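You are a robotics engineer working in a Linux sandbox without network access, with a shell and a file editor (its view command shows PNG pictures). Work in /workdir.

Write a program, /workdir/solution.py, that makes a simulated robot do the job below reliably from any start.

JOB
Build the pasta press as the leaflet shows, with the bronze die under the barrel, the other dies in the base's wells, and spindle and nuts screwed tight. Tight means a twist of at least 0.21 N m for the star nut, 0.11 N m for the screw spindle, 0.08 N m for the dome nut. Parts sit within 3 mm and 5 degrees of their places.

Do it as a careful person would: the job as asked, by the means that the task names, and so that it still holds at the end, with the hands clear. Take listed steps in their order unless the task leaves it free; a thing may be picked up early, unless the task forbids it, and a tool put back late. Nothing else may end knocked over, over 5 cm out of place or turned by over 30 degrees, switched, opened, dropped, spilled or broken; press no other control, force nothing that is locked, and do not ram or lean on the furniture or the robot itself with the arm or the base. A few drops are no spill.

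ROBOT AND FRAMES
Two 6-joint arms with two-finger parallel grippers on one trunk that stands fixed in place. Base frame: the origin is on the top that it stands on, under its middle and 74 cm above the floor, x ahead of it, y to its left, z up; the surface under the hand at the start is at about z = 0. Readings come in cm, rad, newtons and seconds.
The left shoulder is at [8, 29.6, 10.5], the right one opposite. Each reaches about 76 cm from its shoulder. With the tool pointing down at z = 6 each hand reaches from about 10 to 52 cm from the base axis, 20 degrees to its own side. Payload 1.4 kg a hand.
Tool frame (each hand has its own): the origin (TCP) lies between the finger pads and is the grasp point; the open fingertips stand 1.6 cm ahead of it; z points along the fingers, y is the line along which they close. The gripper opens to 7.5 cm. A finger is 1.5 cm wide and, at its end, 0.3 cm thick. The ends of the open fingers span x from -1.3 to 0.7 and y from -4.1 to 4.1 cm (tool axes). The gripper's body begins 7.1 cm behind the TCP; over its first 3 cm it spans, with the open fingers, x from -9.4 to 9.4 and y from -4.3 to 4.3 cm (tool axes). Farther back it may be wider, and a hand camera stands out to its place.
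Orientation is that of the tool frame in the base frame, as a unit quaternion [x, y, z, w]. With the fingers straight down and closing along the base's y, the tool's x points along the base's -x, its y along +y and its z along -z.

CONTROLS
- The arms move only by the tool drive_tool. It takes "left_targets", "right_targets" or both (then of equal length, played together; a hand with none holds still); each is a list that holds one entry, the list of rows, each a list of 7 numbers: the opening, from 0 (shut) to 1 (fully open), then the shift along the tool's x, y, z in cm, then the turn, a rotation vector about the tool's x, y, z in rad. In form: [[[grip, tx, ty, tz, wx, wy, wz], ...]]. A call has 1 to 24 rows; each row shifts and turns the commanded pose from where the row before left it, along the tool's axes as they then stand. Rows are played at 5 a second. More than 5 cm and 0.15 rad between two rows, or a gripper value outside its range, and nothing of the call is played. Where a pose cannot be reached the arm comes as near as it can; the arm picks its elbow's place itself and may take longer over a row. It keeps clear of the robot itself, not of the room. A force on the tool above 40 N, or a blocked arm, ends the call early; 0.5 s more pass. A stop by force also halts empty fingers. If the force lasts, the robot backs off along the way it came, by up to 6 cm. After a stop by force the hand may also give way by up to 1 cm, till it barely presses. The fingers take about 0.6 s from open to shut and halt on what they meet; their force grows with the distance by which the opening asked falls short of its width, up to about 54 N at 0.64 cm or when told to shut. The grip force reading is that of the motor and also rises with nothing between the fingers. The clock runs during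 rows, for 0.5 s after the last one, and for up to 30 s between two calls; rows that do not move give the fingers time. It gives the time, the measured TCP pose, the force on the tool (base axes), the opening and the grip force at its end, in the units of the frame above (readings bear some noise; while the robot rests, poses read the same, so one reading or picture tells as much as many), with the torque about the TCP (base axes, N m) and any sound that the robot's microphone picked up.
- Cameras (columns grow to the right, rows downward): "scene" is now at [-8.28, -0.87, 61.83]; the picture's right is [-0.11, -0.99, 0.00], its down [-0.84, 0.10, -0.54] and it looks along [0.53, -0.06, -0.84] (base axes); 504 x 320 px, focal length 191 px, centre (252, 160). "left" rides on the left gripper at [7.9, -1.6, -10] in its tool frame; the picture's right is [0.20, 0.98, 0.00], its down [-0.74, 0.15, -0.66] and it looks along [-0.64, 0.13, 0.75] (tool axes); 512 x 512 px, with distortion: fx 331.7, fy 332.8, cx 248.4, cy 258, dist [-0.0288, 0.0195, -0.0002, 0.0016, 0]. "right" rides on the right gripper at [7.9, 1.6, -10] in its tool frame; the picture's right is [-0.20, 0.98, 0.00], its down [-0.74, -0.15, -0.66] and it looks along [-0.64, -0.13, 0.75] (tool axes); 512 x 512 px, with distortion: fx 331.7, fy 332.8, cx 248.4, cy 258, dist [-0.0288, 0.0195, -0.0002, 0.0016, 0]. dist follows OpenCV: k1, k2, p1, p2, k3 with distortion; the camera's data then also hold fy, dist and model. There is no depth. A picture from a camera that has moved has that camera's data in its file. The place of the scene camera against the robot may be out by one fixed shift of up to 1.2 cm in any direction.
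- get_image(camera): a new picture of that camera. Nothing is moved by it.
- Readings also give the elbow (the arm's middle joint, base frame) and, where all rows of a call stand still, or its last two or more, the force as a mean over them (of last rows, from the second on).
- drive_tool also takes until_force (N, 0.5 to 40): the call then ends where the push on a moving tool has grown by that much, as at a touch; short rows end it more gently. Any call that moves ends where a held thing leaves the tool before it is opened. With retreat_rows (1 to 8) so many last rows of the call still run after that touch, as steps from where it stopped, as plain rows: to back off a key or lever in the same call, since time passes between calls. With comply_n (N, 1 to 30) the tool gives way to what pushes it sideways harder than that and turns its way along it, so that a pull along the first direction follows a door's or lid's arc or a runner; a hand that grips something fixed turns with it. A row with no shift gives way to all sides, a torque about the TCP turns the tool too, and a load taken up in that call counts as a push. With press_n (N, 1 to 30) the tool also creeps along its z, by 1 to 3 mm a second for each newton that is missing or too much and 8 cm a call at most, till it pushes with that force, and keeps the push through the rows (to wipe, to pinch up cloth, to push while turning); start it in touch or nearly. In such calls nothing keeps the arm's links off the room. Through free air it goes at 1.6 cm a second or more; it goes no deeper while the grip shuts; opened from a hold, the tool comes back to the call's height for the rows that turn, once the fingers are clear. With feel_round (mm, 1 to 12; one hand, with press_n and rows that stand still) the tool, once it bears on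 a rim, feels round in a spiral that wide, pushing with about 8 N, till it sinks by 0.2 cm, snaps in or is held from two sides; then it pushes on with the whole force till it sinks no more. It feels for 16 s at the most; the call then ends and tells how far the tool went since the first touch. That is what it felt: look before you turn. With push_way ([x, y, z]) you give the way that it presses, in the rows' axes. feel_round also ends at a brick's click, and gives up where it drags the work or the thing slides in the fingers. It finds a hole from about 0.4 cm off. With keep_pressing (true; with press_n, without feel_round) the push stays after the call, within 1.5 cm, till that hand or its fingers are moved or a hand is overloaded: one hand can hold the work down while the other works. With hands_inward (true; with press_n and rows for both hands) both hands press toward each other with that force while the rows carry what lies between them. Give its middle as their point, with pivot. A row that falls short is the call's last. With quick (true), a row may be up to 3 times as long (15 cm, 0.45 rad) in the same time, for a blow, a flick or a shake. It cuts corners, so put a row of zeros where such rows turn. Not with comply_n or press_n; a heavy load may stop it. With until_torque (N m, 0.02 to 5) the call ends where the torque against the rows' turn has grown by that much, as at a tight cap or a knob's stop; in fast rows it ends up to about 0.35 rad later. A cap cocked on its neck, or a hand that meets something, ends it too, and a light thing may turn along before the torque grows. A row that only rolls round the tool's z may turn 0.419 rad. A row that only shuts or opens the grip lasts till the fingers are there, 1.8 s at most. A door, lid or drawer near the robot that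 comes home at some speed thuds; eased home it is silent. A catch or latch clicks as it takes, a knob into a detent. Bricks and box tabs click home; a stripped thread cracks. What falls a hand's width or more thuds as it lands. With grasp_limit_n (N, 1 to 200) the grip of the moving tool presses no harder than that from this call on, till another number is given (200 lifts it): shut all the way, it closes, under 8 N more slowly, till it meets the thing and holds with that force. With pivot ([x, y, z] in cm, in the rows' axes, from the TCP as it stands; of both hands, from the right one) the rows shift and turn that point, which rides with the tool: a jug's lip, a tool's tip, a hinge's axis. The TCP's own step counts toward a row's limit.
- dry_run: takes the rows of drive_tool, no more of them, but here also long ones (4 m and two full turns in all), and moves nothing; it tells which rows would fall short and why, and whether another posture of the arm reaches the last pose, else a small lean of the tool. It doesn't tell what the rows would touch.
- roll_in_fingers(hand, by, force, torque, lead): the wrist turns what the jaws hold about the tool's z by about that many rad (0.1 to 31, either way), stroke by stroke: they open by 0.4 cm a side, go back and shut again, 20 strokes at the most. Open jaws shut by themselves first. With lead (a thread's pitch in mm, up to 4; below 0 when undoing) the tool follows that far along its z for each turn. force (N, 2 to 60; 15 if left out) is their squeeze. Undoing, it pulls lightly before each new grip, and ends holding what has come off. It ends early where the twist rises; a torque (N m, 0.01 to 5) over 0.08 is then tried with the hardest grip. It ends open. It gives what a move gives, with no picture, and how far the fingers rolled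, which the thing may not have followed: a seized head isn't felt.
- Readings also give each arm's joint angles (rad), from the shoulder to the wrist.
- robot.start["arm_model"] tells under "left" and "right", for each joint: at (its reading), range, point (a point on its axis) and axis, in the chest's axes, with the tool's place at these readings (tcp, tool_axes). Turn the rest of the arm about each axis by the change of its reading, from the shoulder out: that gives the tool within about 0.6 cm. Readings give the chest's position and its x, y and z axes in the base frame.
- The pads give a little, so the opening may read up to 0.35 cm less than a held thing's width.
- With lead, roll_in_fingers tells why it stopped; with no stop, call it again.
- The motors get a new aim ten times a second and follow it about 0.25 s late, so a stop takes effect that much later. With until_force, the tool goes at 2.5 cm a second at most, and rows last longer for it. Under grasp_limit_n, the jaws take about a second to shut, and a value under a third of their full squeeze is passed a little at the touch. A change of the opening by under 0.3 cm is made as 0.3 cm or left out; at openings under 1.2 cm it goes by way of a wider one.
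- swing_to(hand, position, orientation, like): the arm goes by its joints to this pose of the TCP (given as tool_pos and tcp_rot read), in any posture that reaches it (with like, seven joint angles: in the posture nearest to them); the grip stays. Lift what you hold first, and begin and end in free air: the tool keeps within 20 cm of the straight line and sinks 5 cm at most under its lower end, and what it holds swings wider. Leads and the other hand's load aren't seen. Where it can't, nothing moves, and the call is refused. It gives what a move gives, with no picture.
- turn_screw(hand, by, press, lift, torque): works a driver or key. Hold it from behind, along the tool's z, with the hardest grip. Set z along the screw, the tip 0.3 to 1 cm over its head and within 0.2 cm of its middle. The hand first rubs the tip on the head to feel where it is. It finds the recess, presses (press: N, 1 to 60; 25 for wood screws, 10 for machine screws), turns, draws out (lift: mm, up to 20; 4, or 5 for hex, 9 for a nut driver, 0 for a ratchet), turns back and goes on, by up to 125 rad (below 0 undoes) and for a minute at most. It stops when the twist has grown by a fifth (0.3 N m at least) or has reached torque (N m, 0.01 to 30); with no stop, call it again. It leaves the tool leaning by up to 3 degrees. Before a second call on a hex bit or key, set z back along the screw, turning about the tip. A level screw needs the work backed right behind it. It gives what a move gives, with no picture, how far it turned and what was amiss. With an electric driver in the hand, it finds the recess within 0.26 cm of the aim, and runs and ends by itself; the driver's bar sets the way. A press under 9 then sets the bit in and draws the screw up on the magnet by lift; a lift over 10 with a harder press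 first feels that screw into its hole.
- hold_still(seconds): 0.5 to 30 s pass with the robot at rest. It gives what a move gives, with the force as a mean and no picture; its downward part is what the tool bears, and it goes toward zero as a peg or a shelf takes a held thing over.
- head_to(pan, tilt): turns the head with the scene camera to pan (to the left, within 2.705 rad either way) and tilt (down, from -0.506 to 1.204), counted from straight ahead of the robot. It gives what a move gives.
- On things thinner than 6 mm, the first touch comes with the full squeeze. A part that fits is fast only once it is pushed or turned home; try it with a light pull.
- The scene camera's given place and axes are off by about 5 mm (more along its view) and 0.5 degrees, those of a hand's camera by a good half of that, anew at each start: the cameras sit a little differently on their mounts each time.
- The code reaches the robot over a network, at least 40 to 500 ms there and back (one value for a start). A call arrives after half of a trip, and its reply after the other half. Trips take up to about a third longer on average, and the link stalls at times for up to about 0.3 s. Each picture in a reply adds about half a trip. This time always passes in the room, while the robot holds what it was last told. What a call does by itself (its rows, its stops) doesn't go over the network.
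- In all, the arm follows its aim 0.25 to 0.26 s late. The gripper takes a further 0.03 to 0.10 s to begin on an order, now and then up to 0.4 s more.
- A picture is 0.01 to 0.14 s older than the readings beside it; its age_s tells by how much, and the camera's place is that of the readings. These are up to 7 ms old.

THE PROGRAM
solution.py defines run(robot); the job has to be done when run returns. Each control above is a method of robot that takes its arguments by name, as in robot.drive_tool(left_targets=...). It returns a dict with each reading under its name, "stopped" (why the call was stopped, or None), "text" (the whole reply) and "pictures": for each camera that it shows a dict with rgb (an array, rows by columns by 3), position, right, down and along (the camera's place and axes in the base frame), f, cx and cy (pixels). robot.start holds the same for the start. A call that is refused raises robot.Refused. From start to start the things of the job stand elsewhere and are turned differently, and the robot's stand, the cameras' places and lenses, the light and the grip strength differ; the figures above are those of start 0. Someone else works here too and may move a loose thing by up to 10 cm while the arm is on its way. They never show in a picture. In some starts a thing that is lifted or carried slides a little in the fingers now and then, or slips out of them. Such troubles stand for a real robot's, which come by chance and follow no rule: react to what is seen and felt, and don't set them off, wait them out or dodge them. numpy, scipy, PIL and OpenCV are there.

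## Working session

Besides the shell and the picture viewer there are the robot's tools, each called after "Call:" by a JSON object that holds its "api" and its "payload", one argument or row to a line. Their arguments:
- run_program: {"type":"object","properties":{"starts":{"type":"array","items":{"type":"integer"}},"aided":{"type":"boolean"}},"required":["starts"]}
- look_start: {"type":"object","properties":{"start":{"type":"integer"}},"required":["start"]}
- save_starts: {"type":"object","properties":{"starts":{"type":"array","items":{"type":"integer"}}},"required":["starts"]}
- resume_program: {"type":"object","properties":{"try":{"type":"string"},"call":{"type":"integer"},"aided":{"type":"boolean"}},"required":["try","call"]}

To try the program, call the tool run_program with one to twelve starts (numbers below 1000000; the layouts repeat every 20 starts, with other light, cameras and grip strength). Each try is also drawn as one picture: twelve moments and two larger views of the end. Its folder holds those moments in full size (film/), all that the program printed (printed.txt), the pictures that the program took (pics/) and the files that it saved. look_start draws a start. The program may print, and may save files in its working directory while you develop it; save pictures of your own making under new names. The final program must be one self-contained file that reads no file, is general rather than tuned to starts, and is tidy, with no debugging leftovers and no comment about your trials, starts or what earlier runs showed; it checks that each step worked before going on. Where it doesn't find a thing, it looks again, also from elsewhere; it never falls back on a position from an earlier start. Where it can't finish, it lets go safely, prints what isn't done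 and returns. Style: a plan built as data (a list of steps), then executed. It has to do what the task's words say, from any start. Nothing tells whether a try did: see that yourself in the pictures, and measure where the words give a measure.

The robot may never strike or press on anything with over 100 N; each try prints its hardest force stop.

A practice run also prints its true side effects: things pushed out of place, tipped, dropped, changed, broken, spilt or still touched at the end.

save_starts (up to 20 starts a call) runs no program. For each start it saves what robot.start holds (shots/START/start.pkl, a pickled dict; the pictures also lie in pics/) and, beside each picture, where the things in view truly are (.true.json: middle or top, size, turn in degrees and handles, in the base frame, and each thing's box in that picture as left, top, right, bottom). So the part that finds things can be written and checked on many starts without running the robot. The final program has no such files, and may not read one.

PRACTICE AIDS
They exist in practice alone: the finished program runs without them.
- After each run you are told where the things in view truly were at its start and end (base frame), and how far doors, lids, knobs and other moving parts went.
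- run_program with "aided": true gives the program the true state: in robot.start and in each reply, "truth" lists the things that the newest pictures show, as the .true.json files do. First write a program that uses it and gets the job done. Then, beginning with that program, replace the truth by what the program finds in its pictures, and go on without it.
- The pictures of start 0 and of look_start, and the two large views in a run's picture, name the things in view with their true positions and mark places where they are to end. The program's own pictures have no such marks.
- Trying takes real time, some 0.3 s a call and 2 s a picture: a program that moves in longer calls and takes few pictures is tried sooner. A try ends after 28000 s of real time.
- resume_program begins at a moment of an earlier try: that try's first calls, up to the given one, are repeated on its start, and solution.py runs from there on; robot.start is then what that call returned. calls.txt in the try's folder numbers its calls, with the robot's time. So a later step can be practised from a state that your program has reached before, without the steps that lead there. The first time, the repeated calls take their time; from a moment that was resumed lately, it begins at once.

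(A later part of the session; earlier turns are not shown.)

```bash
cd /workdir && cat src/80_job.py
```

```text
# ---------------------------------------------------------------- handling the parts

HOVER = 0.5  # how far above its entry a part is lined up
SLIP = np.array([0.12, 0.02, 0.12, 0.004, 0.03, 0.004])  # how a part may sit in the fingers, about the pad
SETTLED = np.array([0.07, 0.07, 0.05, 0.005, 0.005, 0.01])  # how a part lies on its seat
AIMS = [ORIGIN, ORIGIN, *0.11 * ring(5)[[0, 2, 4, 1, 3]]]  # at which a part is tried, from the middle of its entry


class Fitter(Scout):
    """Takes parts and puts them in their places."""

    def __init__(self, robot):
        super().__init__(robot)
        self.planner = Planner(self.world)
        self.grasp = None  # by which a part is held

    def seat(self, step, turn=0.0, height=0.0):
        """The pose of a part at a height above its seat."""
        return self.world.the(step.onto).pose @ shift(*step.seat) @ upright(z=height, yaw=turn)

    def miss(self, step, thing):
        """How far a part is from its seat: sideways, in height, and in tilt."""
        T = inv(self.seat(step)) @ thing.pose
        return norm(T[:2, 3]), T[2, 3], norm(T[:2, 2])

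    def height(self, step, thing):
        return self.miss(step, thing)[1]

    def tool(self, step, height, offset=ORIGIN):
        """The pose of the tool that holds its part at a height above the seat."""
        return shift(*offset) @ self.seat(step, self.grasp.turn, height) @ inv(self.grasp.arm.load.relative)

    # Taking and letting go.

    def hover(self, thing, grasp):
        """Brings the open hand over a thing and looks. Tells whether the grasp can still be had."""
        arm, heights, width = grasp.arm, (0, lift_for(thing)), opening(grasp, 0.8)
        low, high = (arm.reach(shift(z=height) @ thing.pose @ grasp.hold) for height in heights)
        self.go(arm, high, [low], width)
        thing.loosen(standing(thing.kind, 0.1, 0.02, 0))
        self.inspect([arm], thing)
        return self.planner.strain(arm, thing.pose @ grasp.hold, heights, width, self.world.obstacles([thing])) < np.inf

    def take(self, thing, grasp):
        """Comes down on a thing and shuts the fingers. From then on it rides with the hand, midway between them."""
        arm = grasp.arm

        def tool(height):
            return shift(z=height) @ thing.pose @ grasp.hold
        arm.slide(tool(lift_for(thing) - 1))
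        arm.slide(tool(1.0))
        self.inspect([arm], thing)
        arm.approach(tool(0), [0.2, 0.2, 0.12])
        arm.set_width(0)
        log('gripped', arm.width, 'off', twist(inv(tool(0)) @ arm.pose))  # DEBUG
        if abs(arm.width - grasp.width) > 0.6:
            self.world.forget(thing)
            raise Trouble(f'the fingers missed the {thing.name}')
        relative = inv(arm.pose) @ thing.pose
        thing.home, thing.thread = (thing.parent, thing.relative), None
        thing.put(arm, shift(y=-(relative @ grasp.hold @ PAD)[1, 3]) @ relative, np.zeros(6))
        arm.load, self.grasp = thing, grasp
        self.doubt_hold(SLIP + [0, 0.03, 0, 0.01, 0, 0.01])

    def doubt_hold(self, spread=SLIP):
        thing = self.grasp.arm.load
        thing.loosen(lever(inv(thing.relative) @ PAD, ORIGIN) @ np.diag(spread))

    def let_go(self, parent, relative, spread):
        arm, width = self.grasp.arm, opening(self.grasp, 0.4)
        arm.load.put(parent, relative, spread)
        arm.load = self.grasp = None
        arm.set_width(width)

    def set_down(self, spot):
        """Stands the held thing on the table."""
        arm, thing = self.grasp.arm, self.grasp.arm.load

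        def tool(height):
            return shift(z=height) @ spot @ inv(thing.relative)
        self.go(arm, arm.reach(tool(3)), [arm.reach(tool(0))])
        self.doubt_hold()
        self.glance([arm], thing)
        arm.slide(tool(0.8))
        arm.slide(tool(-0.1), step=0.3)
        self.let_go(None, upright(*thing.pose[:2, 3], 0, yaw_of(thing.pose)), standing(thing.kind, 0.2, 0.05))
        self.inspect([arm], thing)

    def candidates(self, step):
        """The parts that a step may use: one that is at the press already, or else the loose ones."""
        loose = [thing for thing in self.world.things if thing.name == step.part and not thing.mounted]
        return [thing for thing in loose if thing.root.name == 'base'] or loose

    def fetch(self, step):
        """Ends with a part of this step in a hand that can put it in place."""
        for _ in range(6):
            _, thing, grasp, spot = self.planner.choose(step, self.candidates(step), self.seat(step))
            log('grasp', grasp.arm.name, grasp.cost, grasp.tilt, spot is not None)  # DEBUG
            if not self.hover(thing, grasp):
                continue
            lift, at_press = lift_for(thing), thing.root.name == 'base'
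            self.take(thing, grasp)
            if not at_press:
                grasp.arm.move(z=lift, step=0.8)
            if spot is None:
                return
            self.set_down(spot @ upright(yaw=grasp.turn))
        raise Trouble(f'no hand gets hold of the {step.part}')

    # Fitting.

    def post_watcher(self, step, readings):
        """Brings the other hand to where it sees the part and its entry from the side. Returns the hands that look."""
        world, arm = self.world, self.grasp.arm
        watcher, skin = world.other(arm), arm.load.kind.skin[arm.load.kind.skin[:, 2] < 2.5]
        points = apply(self.seat(step, self.grasp.turn, step.entry + HOVER),
                       np.concatenate([skin, skin[skin[:, 2] < 0.1] - [0, 0, HOVER + 0.3]]))
        middle = points.mean(0)
        own = (arm.chain(readings[0])[0] @ arm.camera.relative)[:3, 3] - middle

        def merit(eye):
            ray = eye - middle
            across = norm(np.cross(own / norm(own), ray / norm(ray)))
            return across ** 2 / norm(ray) * np.exp(-3 * (ray[2] / norm(ray) - 0.35) ** 2)
        try:
            goal = world.vantage(watcher, points, (18, 30), merit, [arm.load, world.the(step.onto)], readings + [arm.q],
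                                 lambda eye: arm.hides(points, eye, readings[0]))
            world.travel(watcher, goal, FULL_WIDTH)
        except Blocked:
            log('no watcher')  # DEBUG
            return [arm]
        return [arm, watcher]

    def line_up(self, step, eyes, offset):
        """Brings the held part to just above its entry."""
        arm, thing, height = self.grasp.arm, self.grasp.arm.load, step.entry + HOVER
        self.doubt_hold()
        self.inspect(eyes, thing)
        for _ in range(3):
            if self.miss(step, thing)[2] > 0.04:
                arm.slide(self.tool(step, height + 1, offset), step=0.5)
            arm.approach(self.tool(step, height, offset), [0.08, 0.08, 0.2])
            self.inspect(eyes, thing)
            miss = twist(inv(shift(*offset) @ self.seat(step, self.grasp.turn, height)) @ thing.pose)
            log('miss', miss, 'sd', self.world.doubt(thing, self.world.the(step.onto)))  # DEBUG
            if norm(miss[:2]) < 0.1 and norm(miss[3:5]) < 0.02 and (thing.kind.fold != 2 or abs(miss[5]) < 0.01):
                break

    def guided(self, step):
        """Whether the held part has gone onto or into its guide."""
        arm, thing = self.grasp.arm, self.grasp.arm.load
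        aside, height, _ = self.miss(step, thing)
        if aside > 1.5 or height > step.entry + 0.3:
            return False
        if height < step.entry - 0.55:
            return True
        if not step.pitch:
            return aside < 0.15 and height < step.short + 0.28
        arm.slide(self.tool(step, step.entry + 0.8), step=0.5)
        log('lifted', self.height(step, thing) - step.entry)  # DEBUG
        return self.height(step, thing) < step.entry + 0.25  # a thread that has taken holds it back

    def present(self, step):
        """Carries the held part to its entry and starts it there. Returns the hands that look at it."""
        arm, thing, turn = self.grasp.arm, self.grasp.arm.load, self.grasp.turn
        busy = [arm.reach(self.tool(step, height)) for height in step.heights[::-1]]
        if step.pitch:
            busy += [arm.solve(self.seat(step, turn - size, step.short) @ inv(thing.relative)) for size in (0.5, 1.0)]
        busy = [q for q in busy if q is not None]
        self.go(arm, busy[0], busy)
        eyes = self.post_watcher(step, busy)
        depth = max(step.entry - 0.9, step.end)
        for offset in AIMS:
            self.line_up(step, eyes, offset)
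            arm.move(z=depth - self.height(step, thing), step=0.25)
            log('in', self.height(step, thing) - depth)  # DEBUG
            if self.height(step, thing) > max(depth + 0.25, step.short + 0.1):
                arm.wiggle(0.25)
                log('wiggled', self.height(step, thing) - depth)  # DEBUG
            self.doubt_hold()
            self.inspect(eyes, thing)
            log('seen', twist(inv(self.seat(step, turn, depth)) @ thing.pose))  # DEBUG
            if self.guided(step):
                return eyes
        raise Trouble(f'the {thing.name} does not go in')

    def lower(self, step):
        """Slides the held part down its guide, to where it is let go or its thread takes."""
        arm, thing = self.grasp.arm, self.grasp.arm.load
        if self.height(step, thing) > step.end + 1.1:
            arm.slide(self.tool(step, step.end + 0.7), step=0.6, until_force=15)
        if self.height(step, thing) > step.end + 0.2:
            arm.slide(self.tool(step, step.end), step=0.3)
        if self.height(step, thing) > step.short + 0.4:
            arm.wiggle(0.2)
        log('down', twist(inv(self.seat(step, self.grasp.turn, step.short)) @ thing.pose))  # DEBUG
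        if self.height(step, thing) > step.short + 0.7:
            raise Trouble(f'the {thing.name} sticks on its way down')

    def seated(self, step, thing):
        aside, height, tilt = self.miss(step, thing)
        return aside < 0.27 and abs(height) < 0.3 and tilt < 0.075

    def mount(self, step, thing):
        """Notes that a part is in its place for good."""
        place = inv(self.world.the(step.onto).pose) @ thing.pose
        thing.put(self.world.the(step.onto), upright(*place[:2, 3], step.seat[2], yaw_of(place)),
                  standing(thing.kind, 0.04, 0.005))
        thing.mounted = True
        self.world.the('base').loosen(standing(KINDS['base'], 0.03, 0.003, 0))

    def bring(self, step):
        """Ends with a part held at the end of its guide. Returns the hands that look at it."""
        if not self.grasp:
            self.fetch(step)
        eyes = [self.grasp.arm] if self.guided(step) else self.present(step)
        self.lower(step)
        return eyes

    def insert(self, step):
        """Does a step without a thread."""
        placed = [thing for thing in self.candidates(step) if not self.grasp and self.seated(step, thing)]
        if not placed:
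            eyes = self.bring(step)
            arm, placed = self.grasp.arm, [self.grasp.arm.load]
            in_place = self.world.the(step.onto), shift(*step.seat) @ upright(yaw=self.grasp.turn), SETTLED
            self.let_go(*in_place)
            self.world.back_off(arm)
            self.inspect(eyes, placed[0])
            log('check', np.array(self.miss(step, placed[0])))  # DEBUG
            if not self.seated(step, placed[0]):
                placed[0].put(*in_place)
                self.world.forget(placed[0])  # so that it is looked at afresh, from elsewhere
                raise Trouble(f'the {step.part} does not seem to sit right')
        self.mount(step, placed[0])


# ---------------------------------------------------------------- screwing

SWIFT, BRISK, GENTLE = 0.29, 0.24, 0.1  # turns for each row


def eased(count):
    """Shares of a way, up to 1, for a move that takes count rows at full speed, but starts and ends gently."""
    steps = np.array([0.5] + [1] * int(count) + [0.5])
    return np.cumsum(steps) / steps.sum()


class Screwer(Fitter):
    """Turns threaded parts by strokes: the whole hand swings round the thread's axis."""

    def arc(self, step, stroke, height, turns):
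        """The joint readings for some turns of a stroke."""
        return [stroke.arm.reach(self.seat(step, turn, height) @ stroke.hold) for turn in turns]

    def turned(self, step, stroke):
        """How far the hand has come in a stroke."""
        middle = self.seat(step, stroke.start - stroke.size / 2)
        return stroke.size / 2 - yaw_of(inv(middle) @ stroke.arm.pose @ inv(stroke.hold))

    def twist_felt(self, step, arm):
        """The twist about the thread's axis as last read, with the arm's own friction."""
        return arm.torque[2] + np.cross((arm.pose - self.seat(step))[:3, 3] / 100, arm.force)[2]

    def swing_back(self, step, stroke, height):
        """Swings the open fingers back past the start of a stroke and up to it, so that the arm has no slack."""
        arm, size = stroke.arm, self.turned(step, stroke) + RUN_UP
        turns = np.append(RUN_UP - size * (1 - eased(abs(size) / SWIFT)), RUN_UP * np.array([1, 0.5, 0]))
        path = [arm.goal] + self.arc(step, stroke, height, stroke.start + turns)
        arm.follow(path, [stroke.opening / FULL_WIDTH] * len(path), quick=True)
        arm.trim = arm.trim + 0.6 * (arm.goal - arm.q)

    def twist_on(self, step, stroke, height, brisk):
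        """Turns the part in the fingers through a stroke. Tells whether its twist ended that."""
        turns = stroke.start - stroke.size * eased(stroke.size / (BRISK if brisk else GENTLE))
        try:
            stroke.arm.follow(self.arc(step, stroke, height, turns), quick=bool(brisk),
                              until_torque=0.36 if brisk else 0.24)
        except Halted:
            return True
        return False

    def tighten(self, step, stroke, height, idle):
        """Turns on by little steps till the twist is well over tight, or stays over it while the fingers slip.

        Tells whether it came to that.
        """
        done, spare = self.turned(step, stroke), [0.0] * 4
        for turn in stroke.start - np.arange(done + 0.02, min(done + 0.3, stroke.size + OVERRUN), 0.02):
            stroke.arm.follow(self.arc(step, stroke, height, [turn] * 2))
            spare.append(self.twist_felt(step, stroke.arm) - idle - step.tight)
            log('   more', np.degrees(self.turned(step, stroke) - done), self.twist_felt(step, stroke.arm), idle)  # DEBUG
            if spare[-1] > 0.14 and spare[-2] > 0 or min(spare[-4:]) > 0.07:
                return True
        return False

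    def reckon(self, step, thing, stroke):
        """Notes how far a stroke has brought a part down its thread."""
        turned = self.turned(step, stroke)
        thing.thread -= step.pitch * turned / (2 * np.pi)
        thing.put(self.world.the(step.onto), shift(*step.seat) @ upright(z=max(thing.thread, 0), yaw=stroke.start - turned),
                  standing(thing.kind, 0.03, 0.3, 0.08))

    def start_thread(self, step):
        """Sets a part on its thread and turns it as far as the hand that has brought it can. Returns part and hand."""
        eyes = self.bring(step)
        arm, thing = self.grasp.arm, self.grasp.arm.load
        stroke = Stroke(arm, inv(thing.relative), 0.0, self.grasp.turn, min(self.grasp.swing, 1.0))
        self.twist_on(step, stroke, step.end, brisk=False)
        self.let_go(None, thing.pose, np.zeros(6))
        thing.thread = step.short
        self.reckon(step, thing, stroke)
        self.inspect(eyes, thing)
        log('started', np.array(self.miss(step, thing)))  # DEBUG
        return thing, arm

    def run_down(self, step, thing, stroke):
        """Screws a part on, stroke by stroke. Tells whether it got tight."""
        world, arm, frictions = self.world, stroke.arm, [0.12]
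        lead = step.pitch * stroke.size / (2 * np.pi)
        for count in range(int((max(thing.thread, 0) + 3 * step.pitch) / lead)):
            height = max(thing.thread, 0)
            if count % 6 == 0:
                world.study([world.look(arm)], [other for other in world.near(thing.middle, 9) if other is not thing])
            self.swing_back(step, stroke, height)
            arm.follow([arm.goal], [0.0])
            if abs(arm.width - thing.kind.grips[0].width) > 0.7:
                world.forget(thing)
                raise Trouble(f'the fingers missed the {thing.name}')
            stopped = self.twist_on(step, stroke, height, brisk=height > lead + 0.3 * step.pitch)
            log('   turned', count, stopped, np.degrees(self.turned(step, stroke)), thing.thread, self.twist_felt(step, arm))  # DEBUG
            frictions += [] if stopped else [self.twist_felt(step, arm)]
            tight = stopped and self.tighten(step, stroke, height, np.clip(np.median(frictions), 0.08, 0.25))
            self.reckon(step, thing, stroke)
            if tight:
                return True
        return False

    def screw(self, step):
        """Does a step with a thread."""
        begun = [thing for thing in self.candidates(step) if thing.thread is not None and thing.root.name == 'base']
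        thing, arm = (begun[0], None) if begun else self.start_thread(step)
        stroke = self.planner.stroke(thing, self.seat(step), (0, step.short), arm)
        log('stroke', stroke.arm.name, np.degrees(np.arccos(-stroke.hold[2, 2])), np.degrees(stroke.size))  # DEBUG
        busy = self.arc(step, stroke, max(thing.thread, 0), stroke.start - np.linspace(0, stroke.size, 6))
        self.go(stroke.arm, busy[0], busy, stroke.opening)
        tight = self.run_down(step, thing, stroke)
        stroke.arm.set_width(stroke.opening)
        self.world.back_off(stroke.arm)
        self.glance([stroke.arm], thing)
        log('check', np.array(self.miss(step, thing)), thing.thread)  # DEBUG
        if not tight:
            thing.thread = None
            raise Trouble(f'the {thing.name} does not get tight')
        if self.height(step, thing) > 0.35:
            raise Trouble(f'the {thing.name} binds before it is down')
        self.mount(step, thing)


# ---------------------------------------------------------------- the whole job

TRIES = 6


class Job(Screwer):
    """Carries out steps, and sets right what goes wrong in them."""

    def persist(self, task, action, remedy=lambda failures: None):
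        """Does something, and after each failure a remedy and the same again."""
        for failures in range(TRIES):
            try:
                if failures:
                    remedy(failures)
                return action()
            except (Trouble, self.world.robot.Refused) as trouble:
                print(f'{task}: {trouble}')
                log('TROUBLE', trouble)  # DEBUG
                self.planner.blame()
        raise Trouble(f'{task} failed {TRIES} times')

    def begin(self):
        for arm in self.world.arms:
            with suppress(Halted):
                arm.rise()
        self.persist('finding the parts', self.survey)

    def do(self, step):
        action = self.screw if step.pitch else self.insert
        self.persist(f'fitting the {step.part}', lambda: action(step), lambda failures: self.recover(step, failures))

    def free_fingers(self, step):
        """Opens fingers that are shut on nothing or on a part of the press, and takes note of a part that has fallen."""
        if self.grasp:
            arm, thing = self.grasp.arm, self.grasp.arm.load
            arm.set_width(0)
            if arm.width < self.grasp.width - 0.7:
                self.let_go(*self.landing(step, thing), standing(thing.kind, 0.2))
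                thing.lost = True
        for arm in self.world.arms:
            if arm.grip == 0 and not arm.load:
                arm.set_width(min(arm.width + 1.6, FULL_WIDTH))

    def landing(self, step, thing):
        """The parent and the pose that a part most likely has once it has fallen from where it was held."""
        parent, relative = thing.home
        if self.miss(step, thing)[0] < 0.6:
            return self.world.the(step.onto), shift(*step.seat) @ upright(z=step.short * (step.pitch > 0), yaw=self.grasp.turn)
        if parent and norm((parent.pose @ relative - thing.pose)[:2, 3]) < 2:
            return parent, relative
        return None, upright(*thing.pose[:2, 3], 0, yaw_of(thing.pose))

    def recover(self, step, failures):
        """Makes ready for another try: looks at everything anew, and gives up a hold that has not served."""
        self.free_fingers(step)
        if self.grasp and self.guided(step):
            return
        self.search()
        if self.grasp and failures > 1 and self.grasp.arm.load.kind.stands:
            self.set_down(self.planner.spot_for(self.grasp))

    def withdraw(self, step):
        """Lets go of whatever is held and takes the hands away."""
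        self.free_fingers(step)
        if self.grasp and self.guided(step):
            self.let_go(*self.landing(step, self.grasp.arm.load), np.zeros(6))
        elif self.grasp:
            self.set_down(self.planner.spot_for(self.grasp))
        self.park_both()


def run(robot):
    job, done = Job(robot), 0
    try:
        job.begin()
        for step in PLAN:
            log('STEP', done, step.part)  # DEBUG
            job.do(step)
            done += 1
        print('The press is built.')
    except Trouble as trouble:
        print(f'Stopped, as {trouble}. Not done:', ', '.join(step.part for step in PLAN[done:]))
    try:
        job.persist('taking the hands away', lambda: job.withdraw(PLAN[min(done, len(PLAN) - 1)]))
    except Trouble:
        print('The hands are not clear.')
```

```bash
cd /workdir && cat src/60_world.py
```

```text
# ---------------------------------------------------------------- the table as the robot knows it

# Shares of a thing's edges that show in a picture.
GONE = 0.3         # below this it has left its place
SEEN = 0.42        # above this it is at its place
ASKEW = 0.55       # below this a big thing is not quite where it is believed to be
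FOUND = 0.58       # above this it counts as found where a hand searches for it
FOUND_AFAR = 0.67  # the same for the head
MOVED = 0.65       # above this it may be believed to have moved a little
CLEAR = 0.75       # above this no better fit is sought

ROOMY = 1.6   # the room that an arm keeps on its way
ORIGIN = np.zeros(3)
RAY = np.array([0, -0.26, 0.966])  # in a hand camera's axes: the middle of what the fingers leave free
PAD = shift(z=0.9)                 # the middle of what the fingers hold, in the tool's frame
SLIDE = np.array([0.4, 0.03, 0.4, 0.01, 0.1, 0.01])  # how far a part may slide in the fingers, about the pad
GRID = np.array([[(x, y, 0.0) for y in np.arange(-72, 73, CELL)] for x in np.arange(-2, 80, CELL)])
CELLS = GRID.reshape(-1, 3)
AHEAD = ring(24)[np.arange(-4, 5)]  # the ways in which the fence closes the table off
BULKY = ('base', 'rack', 'leaflet')  # no hand searches while one of these is unknown

Trial = namedtuple('Trial', 'jacobian spread fit')


class World:
    """The arms and the things: looking at them, and finding ways between them."""

    def __init__(self, robot):
        self.robot, self.belief = robot, Belief()
        self.arms = [Arm(robot, self.belief, name) for name in SIDES]
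        self.head, self.gaze = Frame(self.belief, None, np.eye(4), np.zeros(6)), None
        self.bounds, self.mirages = np.zeros(len(AHEAD)), []
        self.random = np.random.default_rng(0)
        self.inventory = [Thing(self.belief, name) for name in ON_TABLE]
        for name, *place in RACK:
            thing = Thing(self.belief, name)
            thing.put(self.the('rack'), shift(*place), standing(thing.kind, 0.05))
            thing.lost = False
            self.inventory.append(thing)

    def other(self, arm):
        return self.arms[arm is self.arms[0]]

    def the(self, name):
        return next(thing for thing in self.inventory if thing.name == name)

    @property
    def things(self):
        """The things whose places are known."""
        return [thing for thing in self.inventory if not (thing.lost or thing.root.lost)]

    @property
    def loose(self):
        """Those of them that stand on the table, save the leaflet."""
        return [thing for thing in self.things if thing.parent is None and thing.name != 'leaflet']

    @property
    def missing(self):
        return [thing for thing in self.inventory if thing.lost]

    def near(self, point, radius):
        return [thing for thing in self.things if norm(thing.middle[:2] - point[:2]) < radius + thing.kind.radius]

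    # Looking.

    def look(self, arm):
        """A view from a hand. Its open fingers tell where the camera sits on it."""
        picture = self.robot.get_image(camera=arm.name)['pictures'][arm.name]
        arm.note_camera(picture)
        view = View(picture, arm.camera)
        if arm.width > FULL_WIDTH - 0.1 and arm.calibrations < 6:
            noise = np.diag([0.05, 0.05, 0.05, 0.004, 0.004, 0.004]) ** 2
            trial = self.trial(view, arm, arm.finger_edges(), arm.pose[:3, 3], noise,
                               lambda points: np.zeros(len(points), bool))
            arm.calibrations += self.believe(view, trial)
        return view

    def look_down(self, gaze):
        """A view from the head at a pan and a tilt."""
        if gaze != self.gaze:
            self.robot.head_to(pan=gaze[0], tilt=gaze[1])
        picture = self.robot.get_image(camera='scene')['pictures']['scene']
        if gaze != self.gaze:
            self.head.put(None, camera_pose(picture), [0.6, 0.6, 0.8, 0.008, 0.008, 0.008])
        self.gaze = gaze
        return View(picture, self.head)

    def trial(self, view, frame, shape, pivot, noise, hidden):
        """The best fit of a shape to a view that the belief allows."""
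        view.pose = view.camera.pose
        jacobian = frame.jacobian(pivot) - view.camera.jacobian(pivot)
        spread = self.belief.spread(jacobian, noise)
        fit = Match(view, shape, frame.pose, spread, pivot, hidden).best()
        return Trial(jacobian, spread, fit._replace(share=0.0) if fit.count and fit.z @ fit.z > 40 else fit)

    def believe(self, view, trial):
        """Corrects the belief by a fit, if enough of the shape showed."""
        if trial.fit.count < 20 or trial.fit.share <= SEEN:
            return False
        self.belief.update(*trial)
        view.pose = view.camera.pose
        return True

    def slack(self, thing):
        """How a thing may have moved unnoticed: in the fingers, on the table or on another thing."""
        if thing.parent in self.arms:
            return lever(inv(thing.relative) @ PAD, ORIGIN) @ np.diag(SLIDE)
        if thing.parent is None:
            return standing(thing.kind, 0.6, 0.08, 0)
        if thing.thread is not None:
            return standing(thing.kind, 0.01, 0.3, 0.3)
        return np.diag([0.25, 0.25, 0.4, 0.05, 0.05, 0.05])

    def pile(self, thing):
        """A thing and all that it bears, and their shape in its frame."""
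        members = [thing] + [load for load in self.inventory if load.root is thing and load is not thing and not load.lost]
        shape = []
        for member in members:
            for s in member.kind.lines or member.kind.shape:
                x, y, z = apply(inv(thing.pose) @ member.pose, [s.x, s.y, 0])
                shape.append(s if member is thing else s._replace(x=x, y=y, z0=s.z0 + z, z1=s.z1 + z))
        return members, shape

    def observe(self, views, thing):
        """Fits a thing, with all that it bears, to some views, one by one. Returns the fits."""
        (members, shape), fits = self.pile(thing), []
        for view in views:
            ray = thing.middle - view.eye
            noise = np.diag([0.02, 0.02, 0.02, 0.004, 0.004, 0.004]) ** 2
            noise[:3, :3] += np.outer(ray, ray) * 0.006 ** 2
            trial = self.trial(view, thing, shape, thing.middle, noise, self.cover(view.eye, members))
            self.believe(view, trial)
            fits.append(trial.fit)
        return fits

    def examine(self, views, thing, suspect=False):
        """Observes a thing; tells the best share of its edges that showed, or None if it is out of sight.

        A suspect, or a big thing that fits badly, has moved by its slack if that fits clearly better.
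        """
        before = self.belief.save()
        fits = self.observe(views, thing)
        share, count = pooled(fits)
        askew = thing.parent is None and any(fit.count > 80 and fit.share < ASKEW for fit in fits)
        if askew or suspect and count >= 20 and share < CLEAR:
            best, needed = self.belief.save(), max(share + 0.1, MOVED)
            for order in permutations(views):
                self.belief.restore(before)
                thing.loosen(self.slack(thing))
                for arm in self.arms:
                    self.belief.loosen(arm.drift.slot, askew * DRIFT_SPREAD)
                wide = self.observe(order, thing)
                log('   slack', thing.name, share, count, *pooled(wide), pooled(wide)[0] > needed)  # DEBUG
                if pooled(wide)[0] > needed and pooled(wide)[1] > max(0.7 * count, 30):
                    best, needed, fits = self.belief.save(), pooled(wide)[0], wide
            self.belief.restore(best)
            for view in views:
                view.pose = view.camera.pose
        least = 12 if views[0].camera is self.head else 20
        return max((fit.share for fit in fits if fit.count >= least), default=None)

    def study(self, views, things, suspect=None):
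        """Examines things, the biggest first and the suspect last; tells the shares by thing."""
        things = sorted(things, key=lambda thing: (thing is suspect, thing.name == 'leaflet', -thing.kind.radius))
        return {thing: self.examine(views, thing, thing is suspect) for thing in things}

    # Finding.

    def free_cells(self):
        return self.obstacles().gaps(np.insert(CELLS + [0, 0, 0.5], 3, 0, 1)).min(0) > 0.3

    def vacant(self, place):
        """Whether no known thing stands at a place, or has its bore there."""
        return (self.obstacles().gaps(np.array([[*place, 0.5, 1.2]])).min() > 0
                and all(norm(thing.pose[:2, 3] - place) > 2.5 for thing in self.things))

    def open_cells(self, view):
        """Which cells of the table a view shows, with no known thing on them."""
        shown = self.free_cells() & view.covers(view.project(CELLS))
        shown[shown] = ~self.cover(view.eye, [])(CELLS[shown] + [0, 0, 0.7])
        return shown

    def seen_cells(self, view):
        """Those of them on which a small thing would show as a whole."""
        known = (self.open_cells(view) | ~self.free_cells()).reshape(GRID.shape[:2])
        return cv2.erode(known.astype(np.uint8), None).ravel() > 0

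    def forget(self, thing):
        """Gives a thing up for lost. From afar, it is not believed to be at the same place again."""
        log('forget', thing.name)  # DEBUG
        thing.lost = True
        if thing.name not in BULKY:
            self.mirages.append((thing.name, thing.pose[:2, 3]))

    def review(self, view):
        """Checks all things against a view, and searches it for the missing ones."""
        afar = view.camera is self.head
        for thing, share in self.study([view], self.things).items():
            checked = thing.parent is None and thing.name != 'leaflet' and (afar or thing.name not in BULKY)
            if checked and share is not None and share < (SEEN if afar else GONE):
                self.forget(thing)
        for thing in self.missing:
            if thing.parent and not afar and (self.examine([view], thing, suspect=True) or 0) > FOUND:
                thing.lost = False
        for size in sorted({thing.kind.size for thing in self.missing}, reverse=True):
            self.find(view, [thing for thing in self.missing if thing.kind.size == size], FOUND_AFAR if afar else FOUND)
        self.enclose()

    def find(self, view, things, least):
        """Searches the open table for things that might be taken for each other."""
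        cells = CELLS[self.open_cells(view)]
        kinds = {thing.name: thing for thing in things if len(cells) > 8}
        options = [option for thing in kinds.values() for option in self.options(view, thing, cells)]
        for merit, name, T in sorted(options, key=lambda option: -option[0]):
            log('      option', name, merit, T[:2, 3], yaw_of(T))  # DEBUG
            thing = next((thing for thing in things if thing.name == name and thing.lost), None)
            mirage = view.camera is self.head and any(seen == name and norm(T[:2, 3] - place) < 1.5
                                                      for seen, place in self.mirages)
            if thing and merit > least and not mirage and self.vacant(T[:2, 3]):
                log('found', name, merit, T[:2, 3], yaw_of(T))  # DEBUG
                thing.put(None, T, standing(thing.kind, 1.0))
                thing.lost = False
                self.observe([view], thing)

    def options(self, view, thing, cells):
        """Merit, name and pose for some places where a view may show a thing, with all that it bears."""
        kind, shape, hidden = thing.kind, self.pile(thing)[1], self.cover(view.eye, [])
        step = CELL / (4 if kind.radius < 6 else 2 if kind.radius < 20 else 1)
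        spread = np.eye(6)[:, [0, 1, 5]] * [step, step, step / kind.radius * (kind.fold > 0)]
        for T, cost in islice(sightings(view, kind, shape, cells, step), 5):
            fit = Match(view, shape, T, spread, T[:3, 3], hidden).best()
            if fit.count >= 12:
                T = nudge(T, spread @ fit.z, T[:3, 3])
                core = apply(T, kind.core)
                unseen = hidden(core) | ~view.covers(view.project(core)) & (thing.name != 'leaflet')
                yield fit.share - cost - 0.5 * unseen.mean(), thing.name, T

    def enclose(self):
        """Widens the fence ahead of the robot, which keeps the arms near the things and so off the room's walls."""
        for arm in self.arms:
            self.bounds = np.maximum(self.bounds, (arm.body(arm.rest, FULL_WIDTH).links[:, :3] @ AHEAD.T).max(0) + 8)
        for thing in self.loose:
            self.bounds = np.maximum(self.bounds, (apply(thing.pose, thing.kind.skin) @ AHEAD.T).max(0) + 12)

    def doubt(self, thing, other):
        """The standard deviations of a thing's pose against another's."""
        jacobian = thing.jacobian(thing.pose[:3, 3]) - other.jacobian(thing.pose[:3, 3])
        return np.sqrt(np.diag(jacobian @ self.belief.covariance @ jacobian.T))

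    def cover(self, eye, spared, arms=None):
        """A test of which points the arms, and all things but the spared ones, hide from an eye."""
        blocks = [(inv(thing.pose), thing.kind, thing.middle) for thing in self.things if thing not in spared]

        def hidden(points):
            result = np.any([hides(s, points, eye) for s in STAND], 0)
            for arm in self.arms if arms is None else arms:
                result |= arm.hides(points, eye)
            ways = points - eye
            for to_local, kind, middle in blocks:
                part = np.clip(ways @ (middle - eye) / (ways ** 2).sum(1), 0, 1)
                close = norm(eye + part[:, None] * ways - middle) < np.hypot(kind.radius, kind.height / 2)
                if close.any():
                    local, seen_from = apply(to_local, points[close]), apply(to_local, eye)
                    result[close] |= np.any([hides(s, local, seen_from) for s in kind.shape if s.form != 'mark'], 0)
            return result
        return hidden

    # Keeping clear.

    def obstacles(self, spared=()):
        """The robot's fixed parts, the fence, and all things that are neither held nor spared."""
        placed = [(thing.pose, thing.kind.shape) for thing in self.things
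                  if thing not in spared and thing.parent not in self.arms] + [(np.eye(4), STAND)]
        placed += [(upright(yaw=np.arctan2(y, x)), [box(20, 200, 0, 200, x=bound + 20)])
                   for (x, y, _), bound in zip(AHEAD, self.bounds) if bound]
        return Obstacles([(T, s) for T, shape in placed for s in shape if s.form != 'mark'])

    def apart(self, arm, q, other_q):
        """The room between the two arms."""
        return arm.body(q, FULL_WIDTH).apart(self.other(arm).body(other_q, FULL_WIDTH))

    def room_for(self, arm, width):
        """A measure of the room that an arm has, by its joint readings, with its fingers this wide."""
        obstacles, other_q = self.obstacles(), self.other(arm).q
        other = self.other(arm).body(other_q, FULL_WIDTH)

        def room(q):
            body = arm.body(q, width)
            return min(body.gaps(obstacles).min(), body.apart(other), body.elbow_room, guard_room(arm.side, q, width, other_q))
        return room

    def back_off(self, arm):
        """Takes a hand out of close quarters."""
        arm.trim = np.zeros(6)
        arm.follow(arm.paced(self.exit(arm, arm.goal, self.room_for(arm, arm.width)), lambda q: 1.2))
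        if arm.adrift:
            arm.realign()

    def travel(self, arm, goal, width=None):
        """Moves an arm to joint readings by a free way, the slower the less room there is.

        Once the hand is out in the open, its fingers go to width.
        """
        if arm.adrift:
            self.back_off(arm)
        tight, room = self.room_for(arm, arm.width), self.room_for(arm, width or arm.width)
        way_out, way_in = self.exit(arm, arm.goal, tight), self.exit(arm, goal, room)
        if room(way_out[-1]) < ROOMY - 0.3:
            way_out += self.exit(arm, way_out[-1], room)
        waypoints = self.route(arm, way_out[-1], way_in[-1], room)
        arm.trim = np.zeros(6)
        path = arm.paced(way_out[1:] + waypoints + way_in[-2::-1], lambda q: np.clip(0.6 + 1.5 * tight(q), 0.8, 5.5))
        out = np.argmin(sweep(path - way_out[-1]))
        arm.follow(path, [arm.grip] * out + [width / FULL_WIDTH if width else arm.grip] * (len(path) - out))
        miss = twist(inv(arm.chain(goal)[0]) @ arm.pose)  # DEBUG
        log('   travel', arm.name, miss)  # DEBUG

    def exit(self, arm, q, room):
        """The best straight way from joint readings, upward or backward, to where there is room."""
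        T, first, best = arm.chain(q)[0], room(q), (-np.inf, [q])
        for up, back, lean in ((1, 0, 0), (0, 1, 0), (0.6, 0.6, 0), (1, 0, 0.03), (-0.3, 1.1, 0), (0.3, 0.8, -0.03)):
            way, gaps = [q], [first]
            while gaps[-1] < ROOMY and len(way) < 16 and gaps[-1] > min(first, 0.6) - 0.25:
                size = len(way)
                step = arm.solve(shift(z=up * size) @ T @ pose(ry(lean * size), (0, 0, -back * size)))
                if step is None:
                    break
                way.append(step)
                gaps.append(room(step))
            merit = 3 * min(gaps) + min(gaps[-1], ROOMY) - 0.06 * len(way)
            best = max(best, (merit, way), key=lambda option: option[0])
        return best[1]

    def route(self, arm, start, goal, room):
        """The waypoints after start, from a roadmap whose edges are checked as they are needed."""
        margin = min(ROOMY - 0.3, room(start) - 0.15, room(goal) - 0.15)

        def free(a, b):
            length, done = sweep(b - a), 0.0
            while done < length:
                spare = room(a + (b - a) * done / length) - margin
                if spare < 0:
                    return False
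                done += max(spare, 1.0)
            return True

        if margin > -0.3 and free(start, goal):
            return [goal]
        nodes, checked = [start, goal], {}
        for _ in range(5 if margin > -0.3 else 0):
            nodes += [q for q in self.samples(arm, start, goal) if q is not None and room(q) > margin + 0.5]
            lengths = sweep(np.array(nodes)[:, None] - nodes) + 6
            for (i, j), is_free in checked.items():
                lengths[i, j] = lengths[j, i] = lengths[i, j] * is_free
            for _ in range(60):
                before, path = dijkstra(lengths, indices=1, return_predecessors=True)[1], [0]
                while before[path[-1]] >= 0:
                    path.append(before[path[-1]])
                if path[-1] != 1:
                    break
                for i, j in zip(path, path[1:]):
                    if (i, j) not in checked:
                        checked[i, j] = free(nodes[i], nodes[j])
                    if not checked[i, j]:
                        lengths[i, j] = lengths[j, i] = 0
                        break
                else:
                    return [nodes[i] for i in path[1:]]
        raise Blocked(f'no free way for the {arm.name} arm')

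    def samples(self, arm, start, goal):
        """Joint readings above and behind both ends of a way, and round about between them."""
        for q in (start, goal):
            T = arm.chain(q)[0]
            for size in (4, 8, 13, 20):
                up, back = self.random.uniform(0, size, 2)
                yield arm.solve(shift(z=up) @ T @ pose(ry(self.random.uniform(0, 0.035 * size)), (0, 0, -back)))
                near = q + self.random.normal([0, -1, 0, -1, 0, 0], 1) * 0.015 * size
                yield near if leeway(near) > 0.05 else None
        for _ in range(14):
            q = self.random.dirichlet([1, 1, 0.6]) @ np.array([start, goal, arm.rest])
            q += self.random.normal([0, -0.2, 0, -0.15, 0, 0], 0.22)
            yield q if leeway(q) > 0.05 else None

    # Choosing where to look from.

    def viewpoints(self, arm, point, ranges):
        """Joint readings and camera places that put a point in the free part of a hand's picture."""
        lens, (x, y, _) = arm.camera.relative, point - arm.foot[:3, 3]
        for azimuth, tilt, roll, range_ in self.random.uniform([-120, -15, -1.25, ranges[0]], [120, 70, 1.25, ranges[1]],
                                                               (2500, 4)):
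            R = aim(ORIGIN, np.degrees(np.arctan2(y, x)) + azimuth, tilt)[:3, :3] @ rz(roll ** 3)
            eye = point - range_ * R @ lens[:3, :3] @ RAY
            q = arm.solve(pose(R, eye - R @ lens[:3, 3]))
            if leeway(q) > 0.08 and eye[2] > point[2]:
                yield q, eye

    def vantage(self, arm, points, ranges, merit, spared=(), busy=(), blocked=None):
        """The joint readings from which a hand sees points best, by merit(eye).

        It keeps clear of the other arm at all readings in busy; blocked(eye) tells what that arm will hide.
        """
        options = [(merit(eye) * np.exp(-sweep(q - arm.goal) / 600), q, eye)
                   for q, eye in self.viewpoints(arm, points.mean(0), ranges)]
        obstacles, best, best_q, other_q = self.obstacles(), 0.0, None, self.other(arm).q
        others = [self.other(arm).body(q, FULL_WIDTH) for q in busy]
        for worth, q, eye in sorted(options, key=lambda option: -option[0]):
            if worth <= best:
                break
            body = arm.body(q, FULL_WIDTH)
            if min(body.elbow_room, guard_room(arm.side, q, FULL_WIDTH, other_q), *body.gaps(obstacles),
                   *(body.apart(other) for other in others)) > 2:
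                hidden = self.cover(eye, spared, [])(points) | arm.hides(points, eye, q)
                worth *= 1 - (hidden | (blocked(eye) if blocked else False)).mean()
                if worth > best:
                    best, best_q = worth, q
        if best_q is None:
            raise Blocked(f'no place for the {arm.name} hand to look from')
        return best_q
```

```bash
cd /workdir && cat src/40_belief.py src/75_scout.py && cat tmp/b5.py && timeout 500 python3 tmp/b5.py 029_start166 83 100 2>&1 | tail -60
```

```text
# ---------------------------------------------------------------- what the robot believes

class Belief:
    """The joint covariance of all errors. Each owner holds six of them and takes their corrections."""

    def __init__(self):
        self.covariance, self.owners = np.zeros((0, 0)), []

    def admit(self, owner):
        self.owners.append(owner)
        self.covariance = np.pad(self.covariance, (0, 6))
        return slice(len(self.covariance) - 6, len(self.covariance))

    def save(self):
        return self.covariance.copy(), [dict(vars(owner)) for owner in self.owners]

    def restore(self, saved):
        self.covariance = saved[0].copy()
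        for owner, state in zip(self.owners, saved[1]):
            vars(owner).update(state)

    def loosen(self, slot, spread, keep=1.0):
        """Scales a slot's errors by keep and adds new ones, given as six deviations or a 6 x 6 factor."""
        spread = np.diag(spread) if np.ndim(spread) == 1 else spread
        self.covariance[slot] *= keep
        self.covariance[:, slot] *= keep
        self.covariance[slot, slot] += spread @ spread.T

    def spread(self, jacobian, noise=0.0):
        """A 6 x k factor of the covariance of a move."""
        scale = np.array([1, 1, 1, 10, 10, 10])
        values, axes = np.linalg.eigh((jacobian @ self.covariance @ jacobian.T + noise) * scale * scale[:, None])
        real = values > 1e-8
        return axes[:, real] * np.sqrt(values[real]) / scale[:, None]

    def update(self, jacobian, spread, fit):
        gain = self.covariance @ jacobian.T @ np.linalg.pinv(spread).T
        self.covariance -= gain @ (np.eye(len(fit.z)) - np.linalg.inv(fit.information)) @ gain.T
        self.covariance = (self.covariance + self.covariance.T) / 2
        for owner, error in zip(self.owners, (gain @ fit.z).reshape(-1, 6)):
            owner.correct(error)


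class Frame:
    """An uncertain pose, relative to a parent (a frame or an arm) or to the table."""

    def __init__(self, belief, parent, relative, spread):
        self.belief, self.slot = belief, belief.admit(self)
        self.put(parent, relative, spread)

    def put(self, parent, relative, spread):
        self.parent, self.relative = parent, relative
        self.belief.loosen(self.slot, spread, keep=0.0)

    def loosen(self, spread):
        self.belief.loosen(self.slot, spread)

    @property
    def pose(self):
        return self.relative if self.parent is None else self.parent.pose @ self.relative

    def jacobian(self, point):
        """How a point that rides with this frame moves with all errors."""
        J = np.zeros((6, len(self.belief.covariance))) if self.parent is None else self.parent.jacobian(point)
        J[:, self.slot] += lever(self.pose, point)
        return J

    def correct(self, error):
        self.relative = self.relative @ pose(Rotation.from_rotvec(error[3:]).as_matrix(), error[:3])


class Offsets:
    """Uncertain errors of an arm's six joint readings."""

    def __init__(self, belief, spread):
        self.values, self.slot = np.zeros(6), belief.admit(self)
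        belief.loosen(self.slot, spread)

    def correct(self, error):
        self.values = self.values + error


class Thing(Frame):
    def __init__(self, belief, name):
        self.name, self.lost, self.mounted = name, True, False
        self.home = None    # the parent that it was taken from, and its pose there
        self.thread = None  # how far it still has to be screwed down, once its thread has taken
        super().__init__(belief, None, np.eye(4), np.zeros(6))

    @property
    def kind(self):
        return KINDS[self.name]

    @property
    def middle(self):
        return apply(self.pose, [0, 0, self.kind.height / 2])

    @property
    def root(self):
        """The thing at the bottom of the pile that this one is in."""
        return self.parent.root if isinstance(self.parent, Thing) else self


def standing(kind, place, turn=0.1, height=0.02):
    """The spread of a thing that stands upright."""
    return np.diag([place, place, height, 0, 0, turn if kind.fold else 0])


# ---------------------------------------------------------------- getting about and finding things

GAZES = ((0.0, 1.03), (0.45, 0.95), (-0.45, 0.95), (0.0, 0.8))  # pans and tilts of the head
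SEARCH_VIEWS = 12


class Scout:
    """Brings the arms from place to place and keeps track of the things."""

    def __init__(self, robot):
        self.world = World(robot)

    def park(self, arm):
        if sweep(arm.goal - arm.rest) > 1:
            self.world.travel(arm, arm.rest)

    def park_both(self):
        first, second = self.world.arms
        with suppress(Blocked):  # the second may be in its way
            self.park(first)
        self.park(second)
        self.park(first)

    def go(self, arm, goal, busy=(), width=None):
        """Brings an arm to joint readings; the other arm makes way for them, and for those in busy."""
        world, other = self.world, self.world.other(arm)
        try:
            if any(world.apart(arm, q, other.q) < ROOMY for q in [goal, *busy]):
                self.park(other)
            world.travel(arm, goal, width)
        except Blocked:
            log('blocked')  # DEBUG
            self.park_both()
            world.travel(arm, goal, width)

    def glance(self, arms, thing):
        """Looks at a thing and its neighbours from these hands; tells the share of each that is in sight."""
        world = self.world
        shares = world.study([world.look(arm) for arm in arms], world.near(thing.middle, 9), thing)
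        return {other: share for other, share in shares.items() if share is not None}

    def inspect(self, arms, thing):
        """A glance that makes sure that the thing, and what stands on the table round it, are at their places."""
        for other, share in self.glance(arms, thing).items():
            if share < (SEEN if other is thing else GONE * (other.parent is None)) and other.name != 'leaflet':
                if other.name not in BULKY and other.parent not in self.world.arms:
                    self.world.forget(other)
                raise Trouble(f'the {other.name} is not where it should be')

    def overview(self):
        """Parks the arms and goes over the table with the head. Tells which cells it has seen."""
        world, seen = self.world, False
        self.park_both()
        for gaze in GAZES:
            view = world.look_down(gaze)
            world.review(view)
            seen = seen | world.seen_cells(view)
            if not any(world.the(name).lost for name in BULKY):
                break
        if world.the('base').lost or world.the('rack').lost:
            raise Trouble('the base or the rack is nowhere to be seen')
        return seen

    def peer(self, point, arms):
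        """Goes over the table round a point with the first of these hands that can. Tells which cells it has seen."""
        world, points = self.world, point + np.vstack([7 * ring(8), ORIGIN])
        spared = [thing for thing in world.near(point, 0) if thing.name != 'leaflet']
        for arm in arms:
            with suppress(Blocked):
                self.go(arm, world.vantage(arm, points, (24, 42), lambda eye: (eye - point)[2] / norm(eye - point) ** 1.5,
                                           spared, [world.other(arm).q]))
                view = world.look(arm)
                world.review(view)
                return world.seen_cells(view)
        return False

    def search(self):
        """Looks for all that is missing: where it was last, then near the other things where it has looked least."""
        world = self.world
        hope = np.where(self.overview(), 0.1, 1.0)
        hope *= np.max([np.exp(-((norm(CELLS - thing.middle) - thing.kind.radius) / 15) ** 2) for thing in world.loose], 0)
        clues = [thing for thing in world.missing if thing.pose[:2, 3].any()]
        for thing in clues:
            hope *= 1 + 30 * np.exp(-(norm(CELLS - thing.middle) / 14) ** 2)
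        for _ in range(SEARCH_VIEWS):
            if all(thing.name == 'leaflet' for thing in world.missing):
                return
            hope *= world.free_cells()
            odds = (cv2.GaussianBlur(hope.reshape(GRID.shape[:2]), (0, 0), 2).ravel() * (hope > 0)) ** 4
            point = clues.pop().middle if clues else world.random.choice(CELLS, p=odds / odds.sum())
            log('search', [thing.name for thing in world.missing], point)  # DEBUG
            seen = self.peer(point, sorted(world.arms, key=lambda arm: norm(arm.foot[:3, 3] - point)))
            hope *= np.where(seen, 0.1, 1.0) * np.where(norm(CELLS - point) < 7, 0.4, 1.0)

    def survey(self):
        """Finds the things. Looking at some of them from each hand also tells the errors of that arm."""
        world = self.world
        self.overview()
        for arm in world.arms:
            outermost = min(world.loose, key=lambda thing: arm.side * thing.middle[1])
            for point in np.linspace(outermost.pose[:3, 3], world.the('base').pose[:3, 3], 3):
                self.peer(point, [arm])
            self.park(arm)
        if world.missing:
            self.search()
from replay import *
_obs=World.observe
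def obs(w,views,thing):
    out=[]
    for v in views:
        before=thing.middle-v.camera.pose[:3,3]; sd=w.doubt(thing,v.camera)[:3]*10
        f=_obs(w,[v],thing)[0]; out.append(f)
        if f.count: print(f'      {v.n} {thing.name:12s} n {f.count:3d} share {f.share:.2f} z2 {f.z@f.z:5.1f} sd {sd.round(1)} moved {(10*(thing.middle-v.camera.pose[:3,3]-before)).round(1)}')
    return out
World.observe=obs
replay(sys.argv[1],int(sys.argv[2]),int(sys.argv[3]))
83 grasp right 0.26 45 False
      86 piston       n 101 share 0.78 z2   1.4 sd [2.  2.5 2.1] moved [ 1.  -1.4 -2.1]
      86 leaflet      n  37 share 0.99 z2  10.7 sd [1.4 1.2 0.9] moved [-0.2 -0.7 -2.1]
      86 die plate    n 368 share 0.96 z2   8.3 sd [1.6 1.2 0.7] moved [-1.1  0.8  1.8]
      89 piston       n 107 share 0.86 z2   3.0 sd [1.1 1.4 1. ] moved [ 0.9 -0.4 -0.9]
      89 leaflet      n  36 share 0.99 z2   1.8 sd [1.  0.9 0.6] moved [ 0.2  0.1 -0.4]
      89 die plate    n 319 share 0.95 z2   6.5 sd [0.8 0.5 0.4] moved [-0.3  0.   0.9]
91 gripped 1.60 off [-0.3 -0.3 0.1 mm 0.1 -0.3 -0.0 deg]
      97 base         n  77 share 0.91 z2   4.9 sd [2.8 2.8 2.9] moved [ 1.2 -0.1 -2.3]
      98 base         n 120 share 0.89 z2   2.9 sd [2.8 2.2 2.1] moved [ 0.2 -0.2  1.2]
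      97 leaflet      n  24 share 0.93 z2   4.9 sd [1.5 0.9 1. ] moved [ 0.3  0.3 -0.3]
      98 leaflet      n 137 share 0.98 z2   4.8 sd [0.9 1.2 1.2] moved [ 0.3 -0.1  0.1]
      97 die plate    n 256 share 0.91 z2  19.0 sd [1.1 1.6 1.8] moved [-1.2 -0.7 -1.1]
      98 die plate    n 183 share 0.00 z2  53.8 sd [1.1 1.  0.9] moved [0. 0. 0.]
      97 die plate    n 255 share 0.91 z2  13.6 sd [2.6 3.8 4.4] moved [-1.3 -0.8 -1. ]
      98 die plate    n 177 share 0.00 z2  53.7 sd [1.1 1.  0.9] moved [0. 0. 0.]
98    slack die plate 0.53 439 0.54 432 False
      98 die plate    n 172 share 0.93 z2  12.0 sd [2.8 3.9 4.5] moved [-0.2  1.4 -7.5]
      97 die plate    n 256 share 0.00 z2  58.0 sd [0.7 1.  0.9] moved [0. 0. 0.]
98    slack die plate 0.53 439 0.38 428 False
```

```bash
cd /workdir && awk '$1>=83 && $1<=110' runs/029_start166/log.txt 2>/dev/null | head -50; ls runs/029_start166 | head; cat tmp/replay.py
```

```text
  83  213.5    look left right rack 0.97 d0.9; base 0.83 d0.9; leaflet 0.95 d1.2; short pillar 0.96 d1.0
  83  213.5 check [0.03 0.01 0.  ]
  83  213.5 TRUE short pillar [-0.02  6.14  1.8 ] tilt 0 wanted [0.  6.2 1.8]
  83  213.5 SAVED 4 real 532 cpu 51
  83  213.5 STEP 4 die plate
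  83  213.5 grasp right 0.26 45 False
  85  220.8    travel right [-0.5 0.6 -1.1 mm -0.2 0.0 -0.2 deg]
  86  220.8    look right piston 0.78 d3.7; leaflet 0.99 d3.0; die plate 0.96 d3.0
  89  224.0    look right piston 0.86 d0.9; leaflet 0.99 d0.6; die plate 0.95 d0.5
  90  226.7    approach [-0.44 -0.15  0.36]
  91  227.7 gripped 1.60 off [-0.3 -0.3 0.1 mm 0.1 -0.3 -0.0 deg]
  93  235.2    travel left [1.2 0.2 0.5 mm -0.0 0.3 0.3 deg]
  95  242.2    travel right [10.5 0.2 3.7 mm -0.1 2.3 0.1 deg]
  96  247.3    travel left [0.7 0.5 -0.1 mm -0.2 0.3 -0.4 deg]
  98  247.3    look right left base 0.90 d2.1; leaflet 0.99 d2.0; die plate 0.97 d2.0
  99  251.0    approach [ 0.52 -0.55 -9.71]
 100  253.4    approach [-3.78 -4.11 -2.78]
 101  255.8    approach [-1.75 -1.7  -2.52]
 103  255.8    look right left base 0.90 d1.3; leaflet 0.99 d1.4; die plate 0.97 d0.7
 103  255.8 miss [-2.7 -1.5 -5.0 mm 0.1 1.2 -0.0 deg] sd [0.4 0.5 0.4 mm 0.2 0.2 0.3 deg]
 104  259.3    approach [-1.07 -0.57 -2.21]
 105  261.7    approach [-1.04  0.32  1.24]
 106  264.1    approach [-0.53 -0.36 -0.48]
 108  264.1    look right left base 0.88 d0.3; leaflet 0.99 d0.3; die plate 0.98 d0.3
 108  264.1 miss [-0.9 -0.6 -0.5 mm 0.3 0.2 -0.1 deg] sd [0.4 0.4 0.3 mm 0.1 0.2 0.2 deg]
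 109  267.2    approach [-0.01  0.46  0.3 ]
calls.pkl
calls.txt
film
film.png
log.txt
looks.pkl
pics
printed.txt
solution.py
st
"""replays recorded replies into the current code: replay(run, first_call, last_call)"""
from looks import *
import press, rig
class Done(Exception): pass
class Replay:
    class Refused(Exception): pass
    def __init__(s,run,first,last):
        s.dir=folder(run); C=calls(run); s.start=C[0][2]; s.C={n:(nm,r) for nm,k,r,n in C[1:]}; s.n=first; s.last=last; s.t=0
        P=[n for nm,k,r,n in C if nm=='get_image']
        s.files=dict(zip(P,sorted((f for f in glob.glob(s.dir+'/pics/*.png') if '/000_' not in f),key=lambda f:int(f.split('/')[-1].split('_')[0]))[-len(P):]))
    def __getattr__(s,name):
        def call(**k):
            n=s.n+1
            if name=='get_image':
                while n in s.C and s.C[n][0]=='drive_tool':
                    for a in s.job.world.arms:
                        if norm(a.reading[:3,3]-s.C[n][1][a.name+'_tool_pos'])>.02: a.note(s.C[n][1])
                    n+=1
            elif n in s.C and s.C[n][0]!=name:
                m=s.n
                while s.C[m][0]=='get_image': m-=1
                return s.C[m][1]
            if n>s.last or n not in s.C: raise Done
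            nm,r=s.C[n]; s.n=n; s.t=r.get('t',s.t); s.truth=r.get('truth',[])
            if nm=='get_image':
                if k['camera'] not in r['pictures']: print('out of step at',n); raise Done
                r['pictures'][k['camera']]['rgb']=cv2.imread(s.files[n])[:,:,::-1].copy()
            return r
        return call
def replay(run,first,last,quiet=False):
    rob=R[0]=Replay(run,first,last); job,k=pickle.load(open(f'{rob.dir}/st/{first}.pkl','rb')); set_robot(job,rob); rob.job=job
    World.study=rig._study
    press.log=(lambda *a:None) if quiet else lambda *a:print(rob.n,*[fmt(x) for x in a]) if not any(x in a[0] for x in('approach','travel','option','sight')) else None
    try:
        for step in PLAN[k:]: job.do(step)
    except Done: pass
    return job
```

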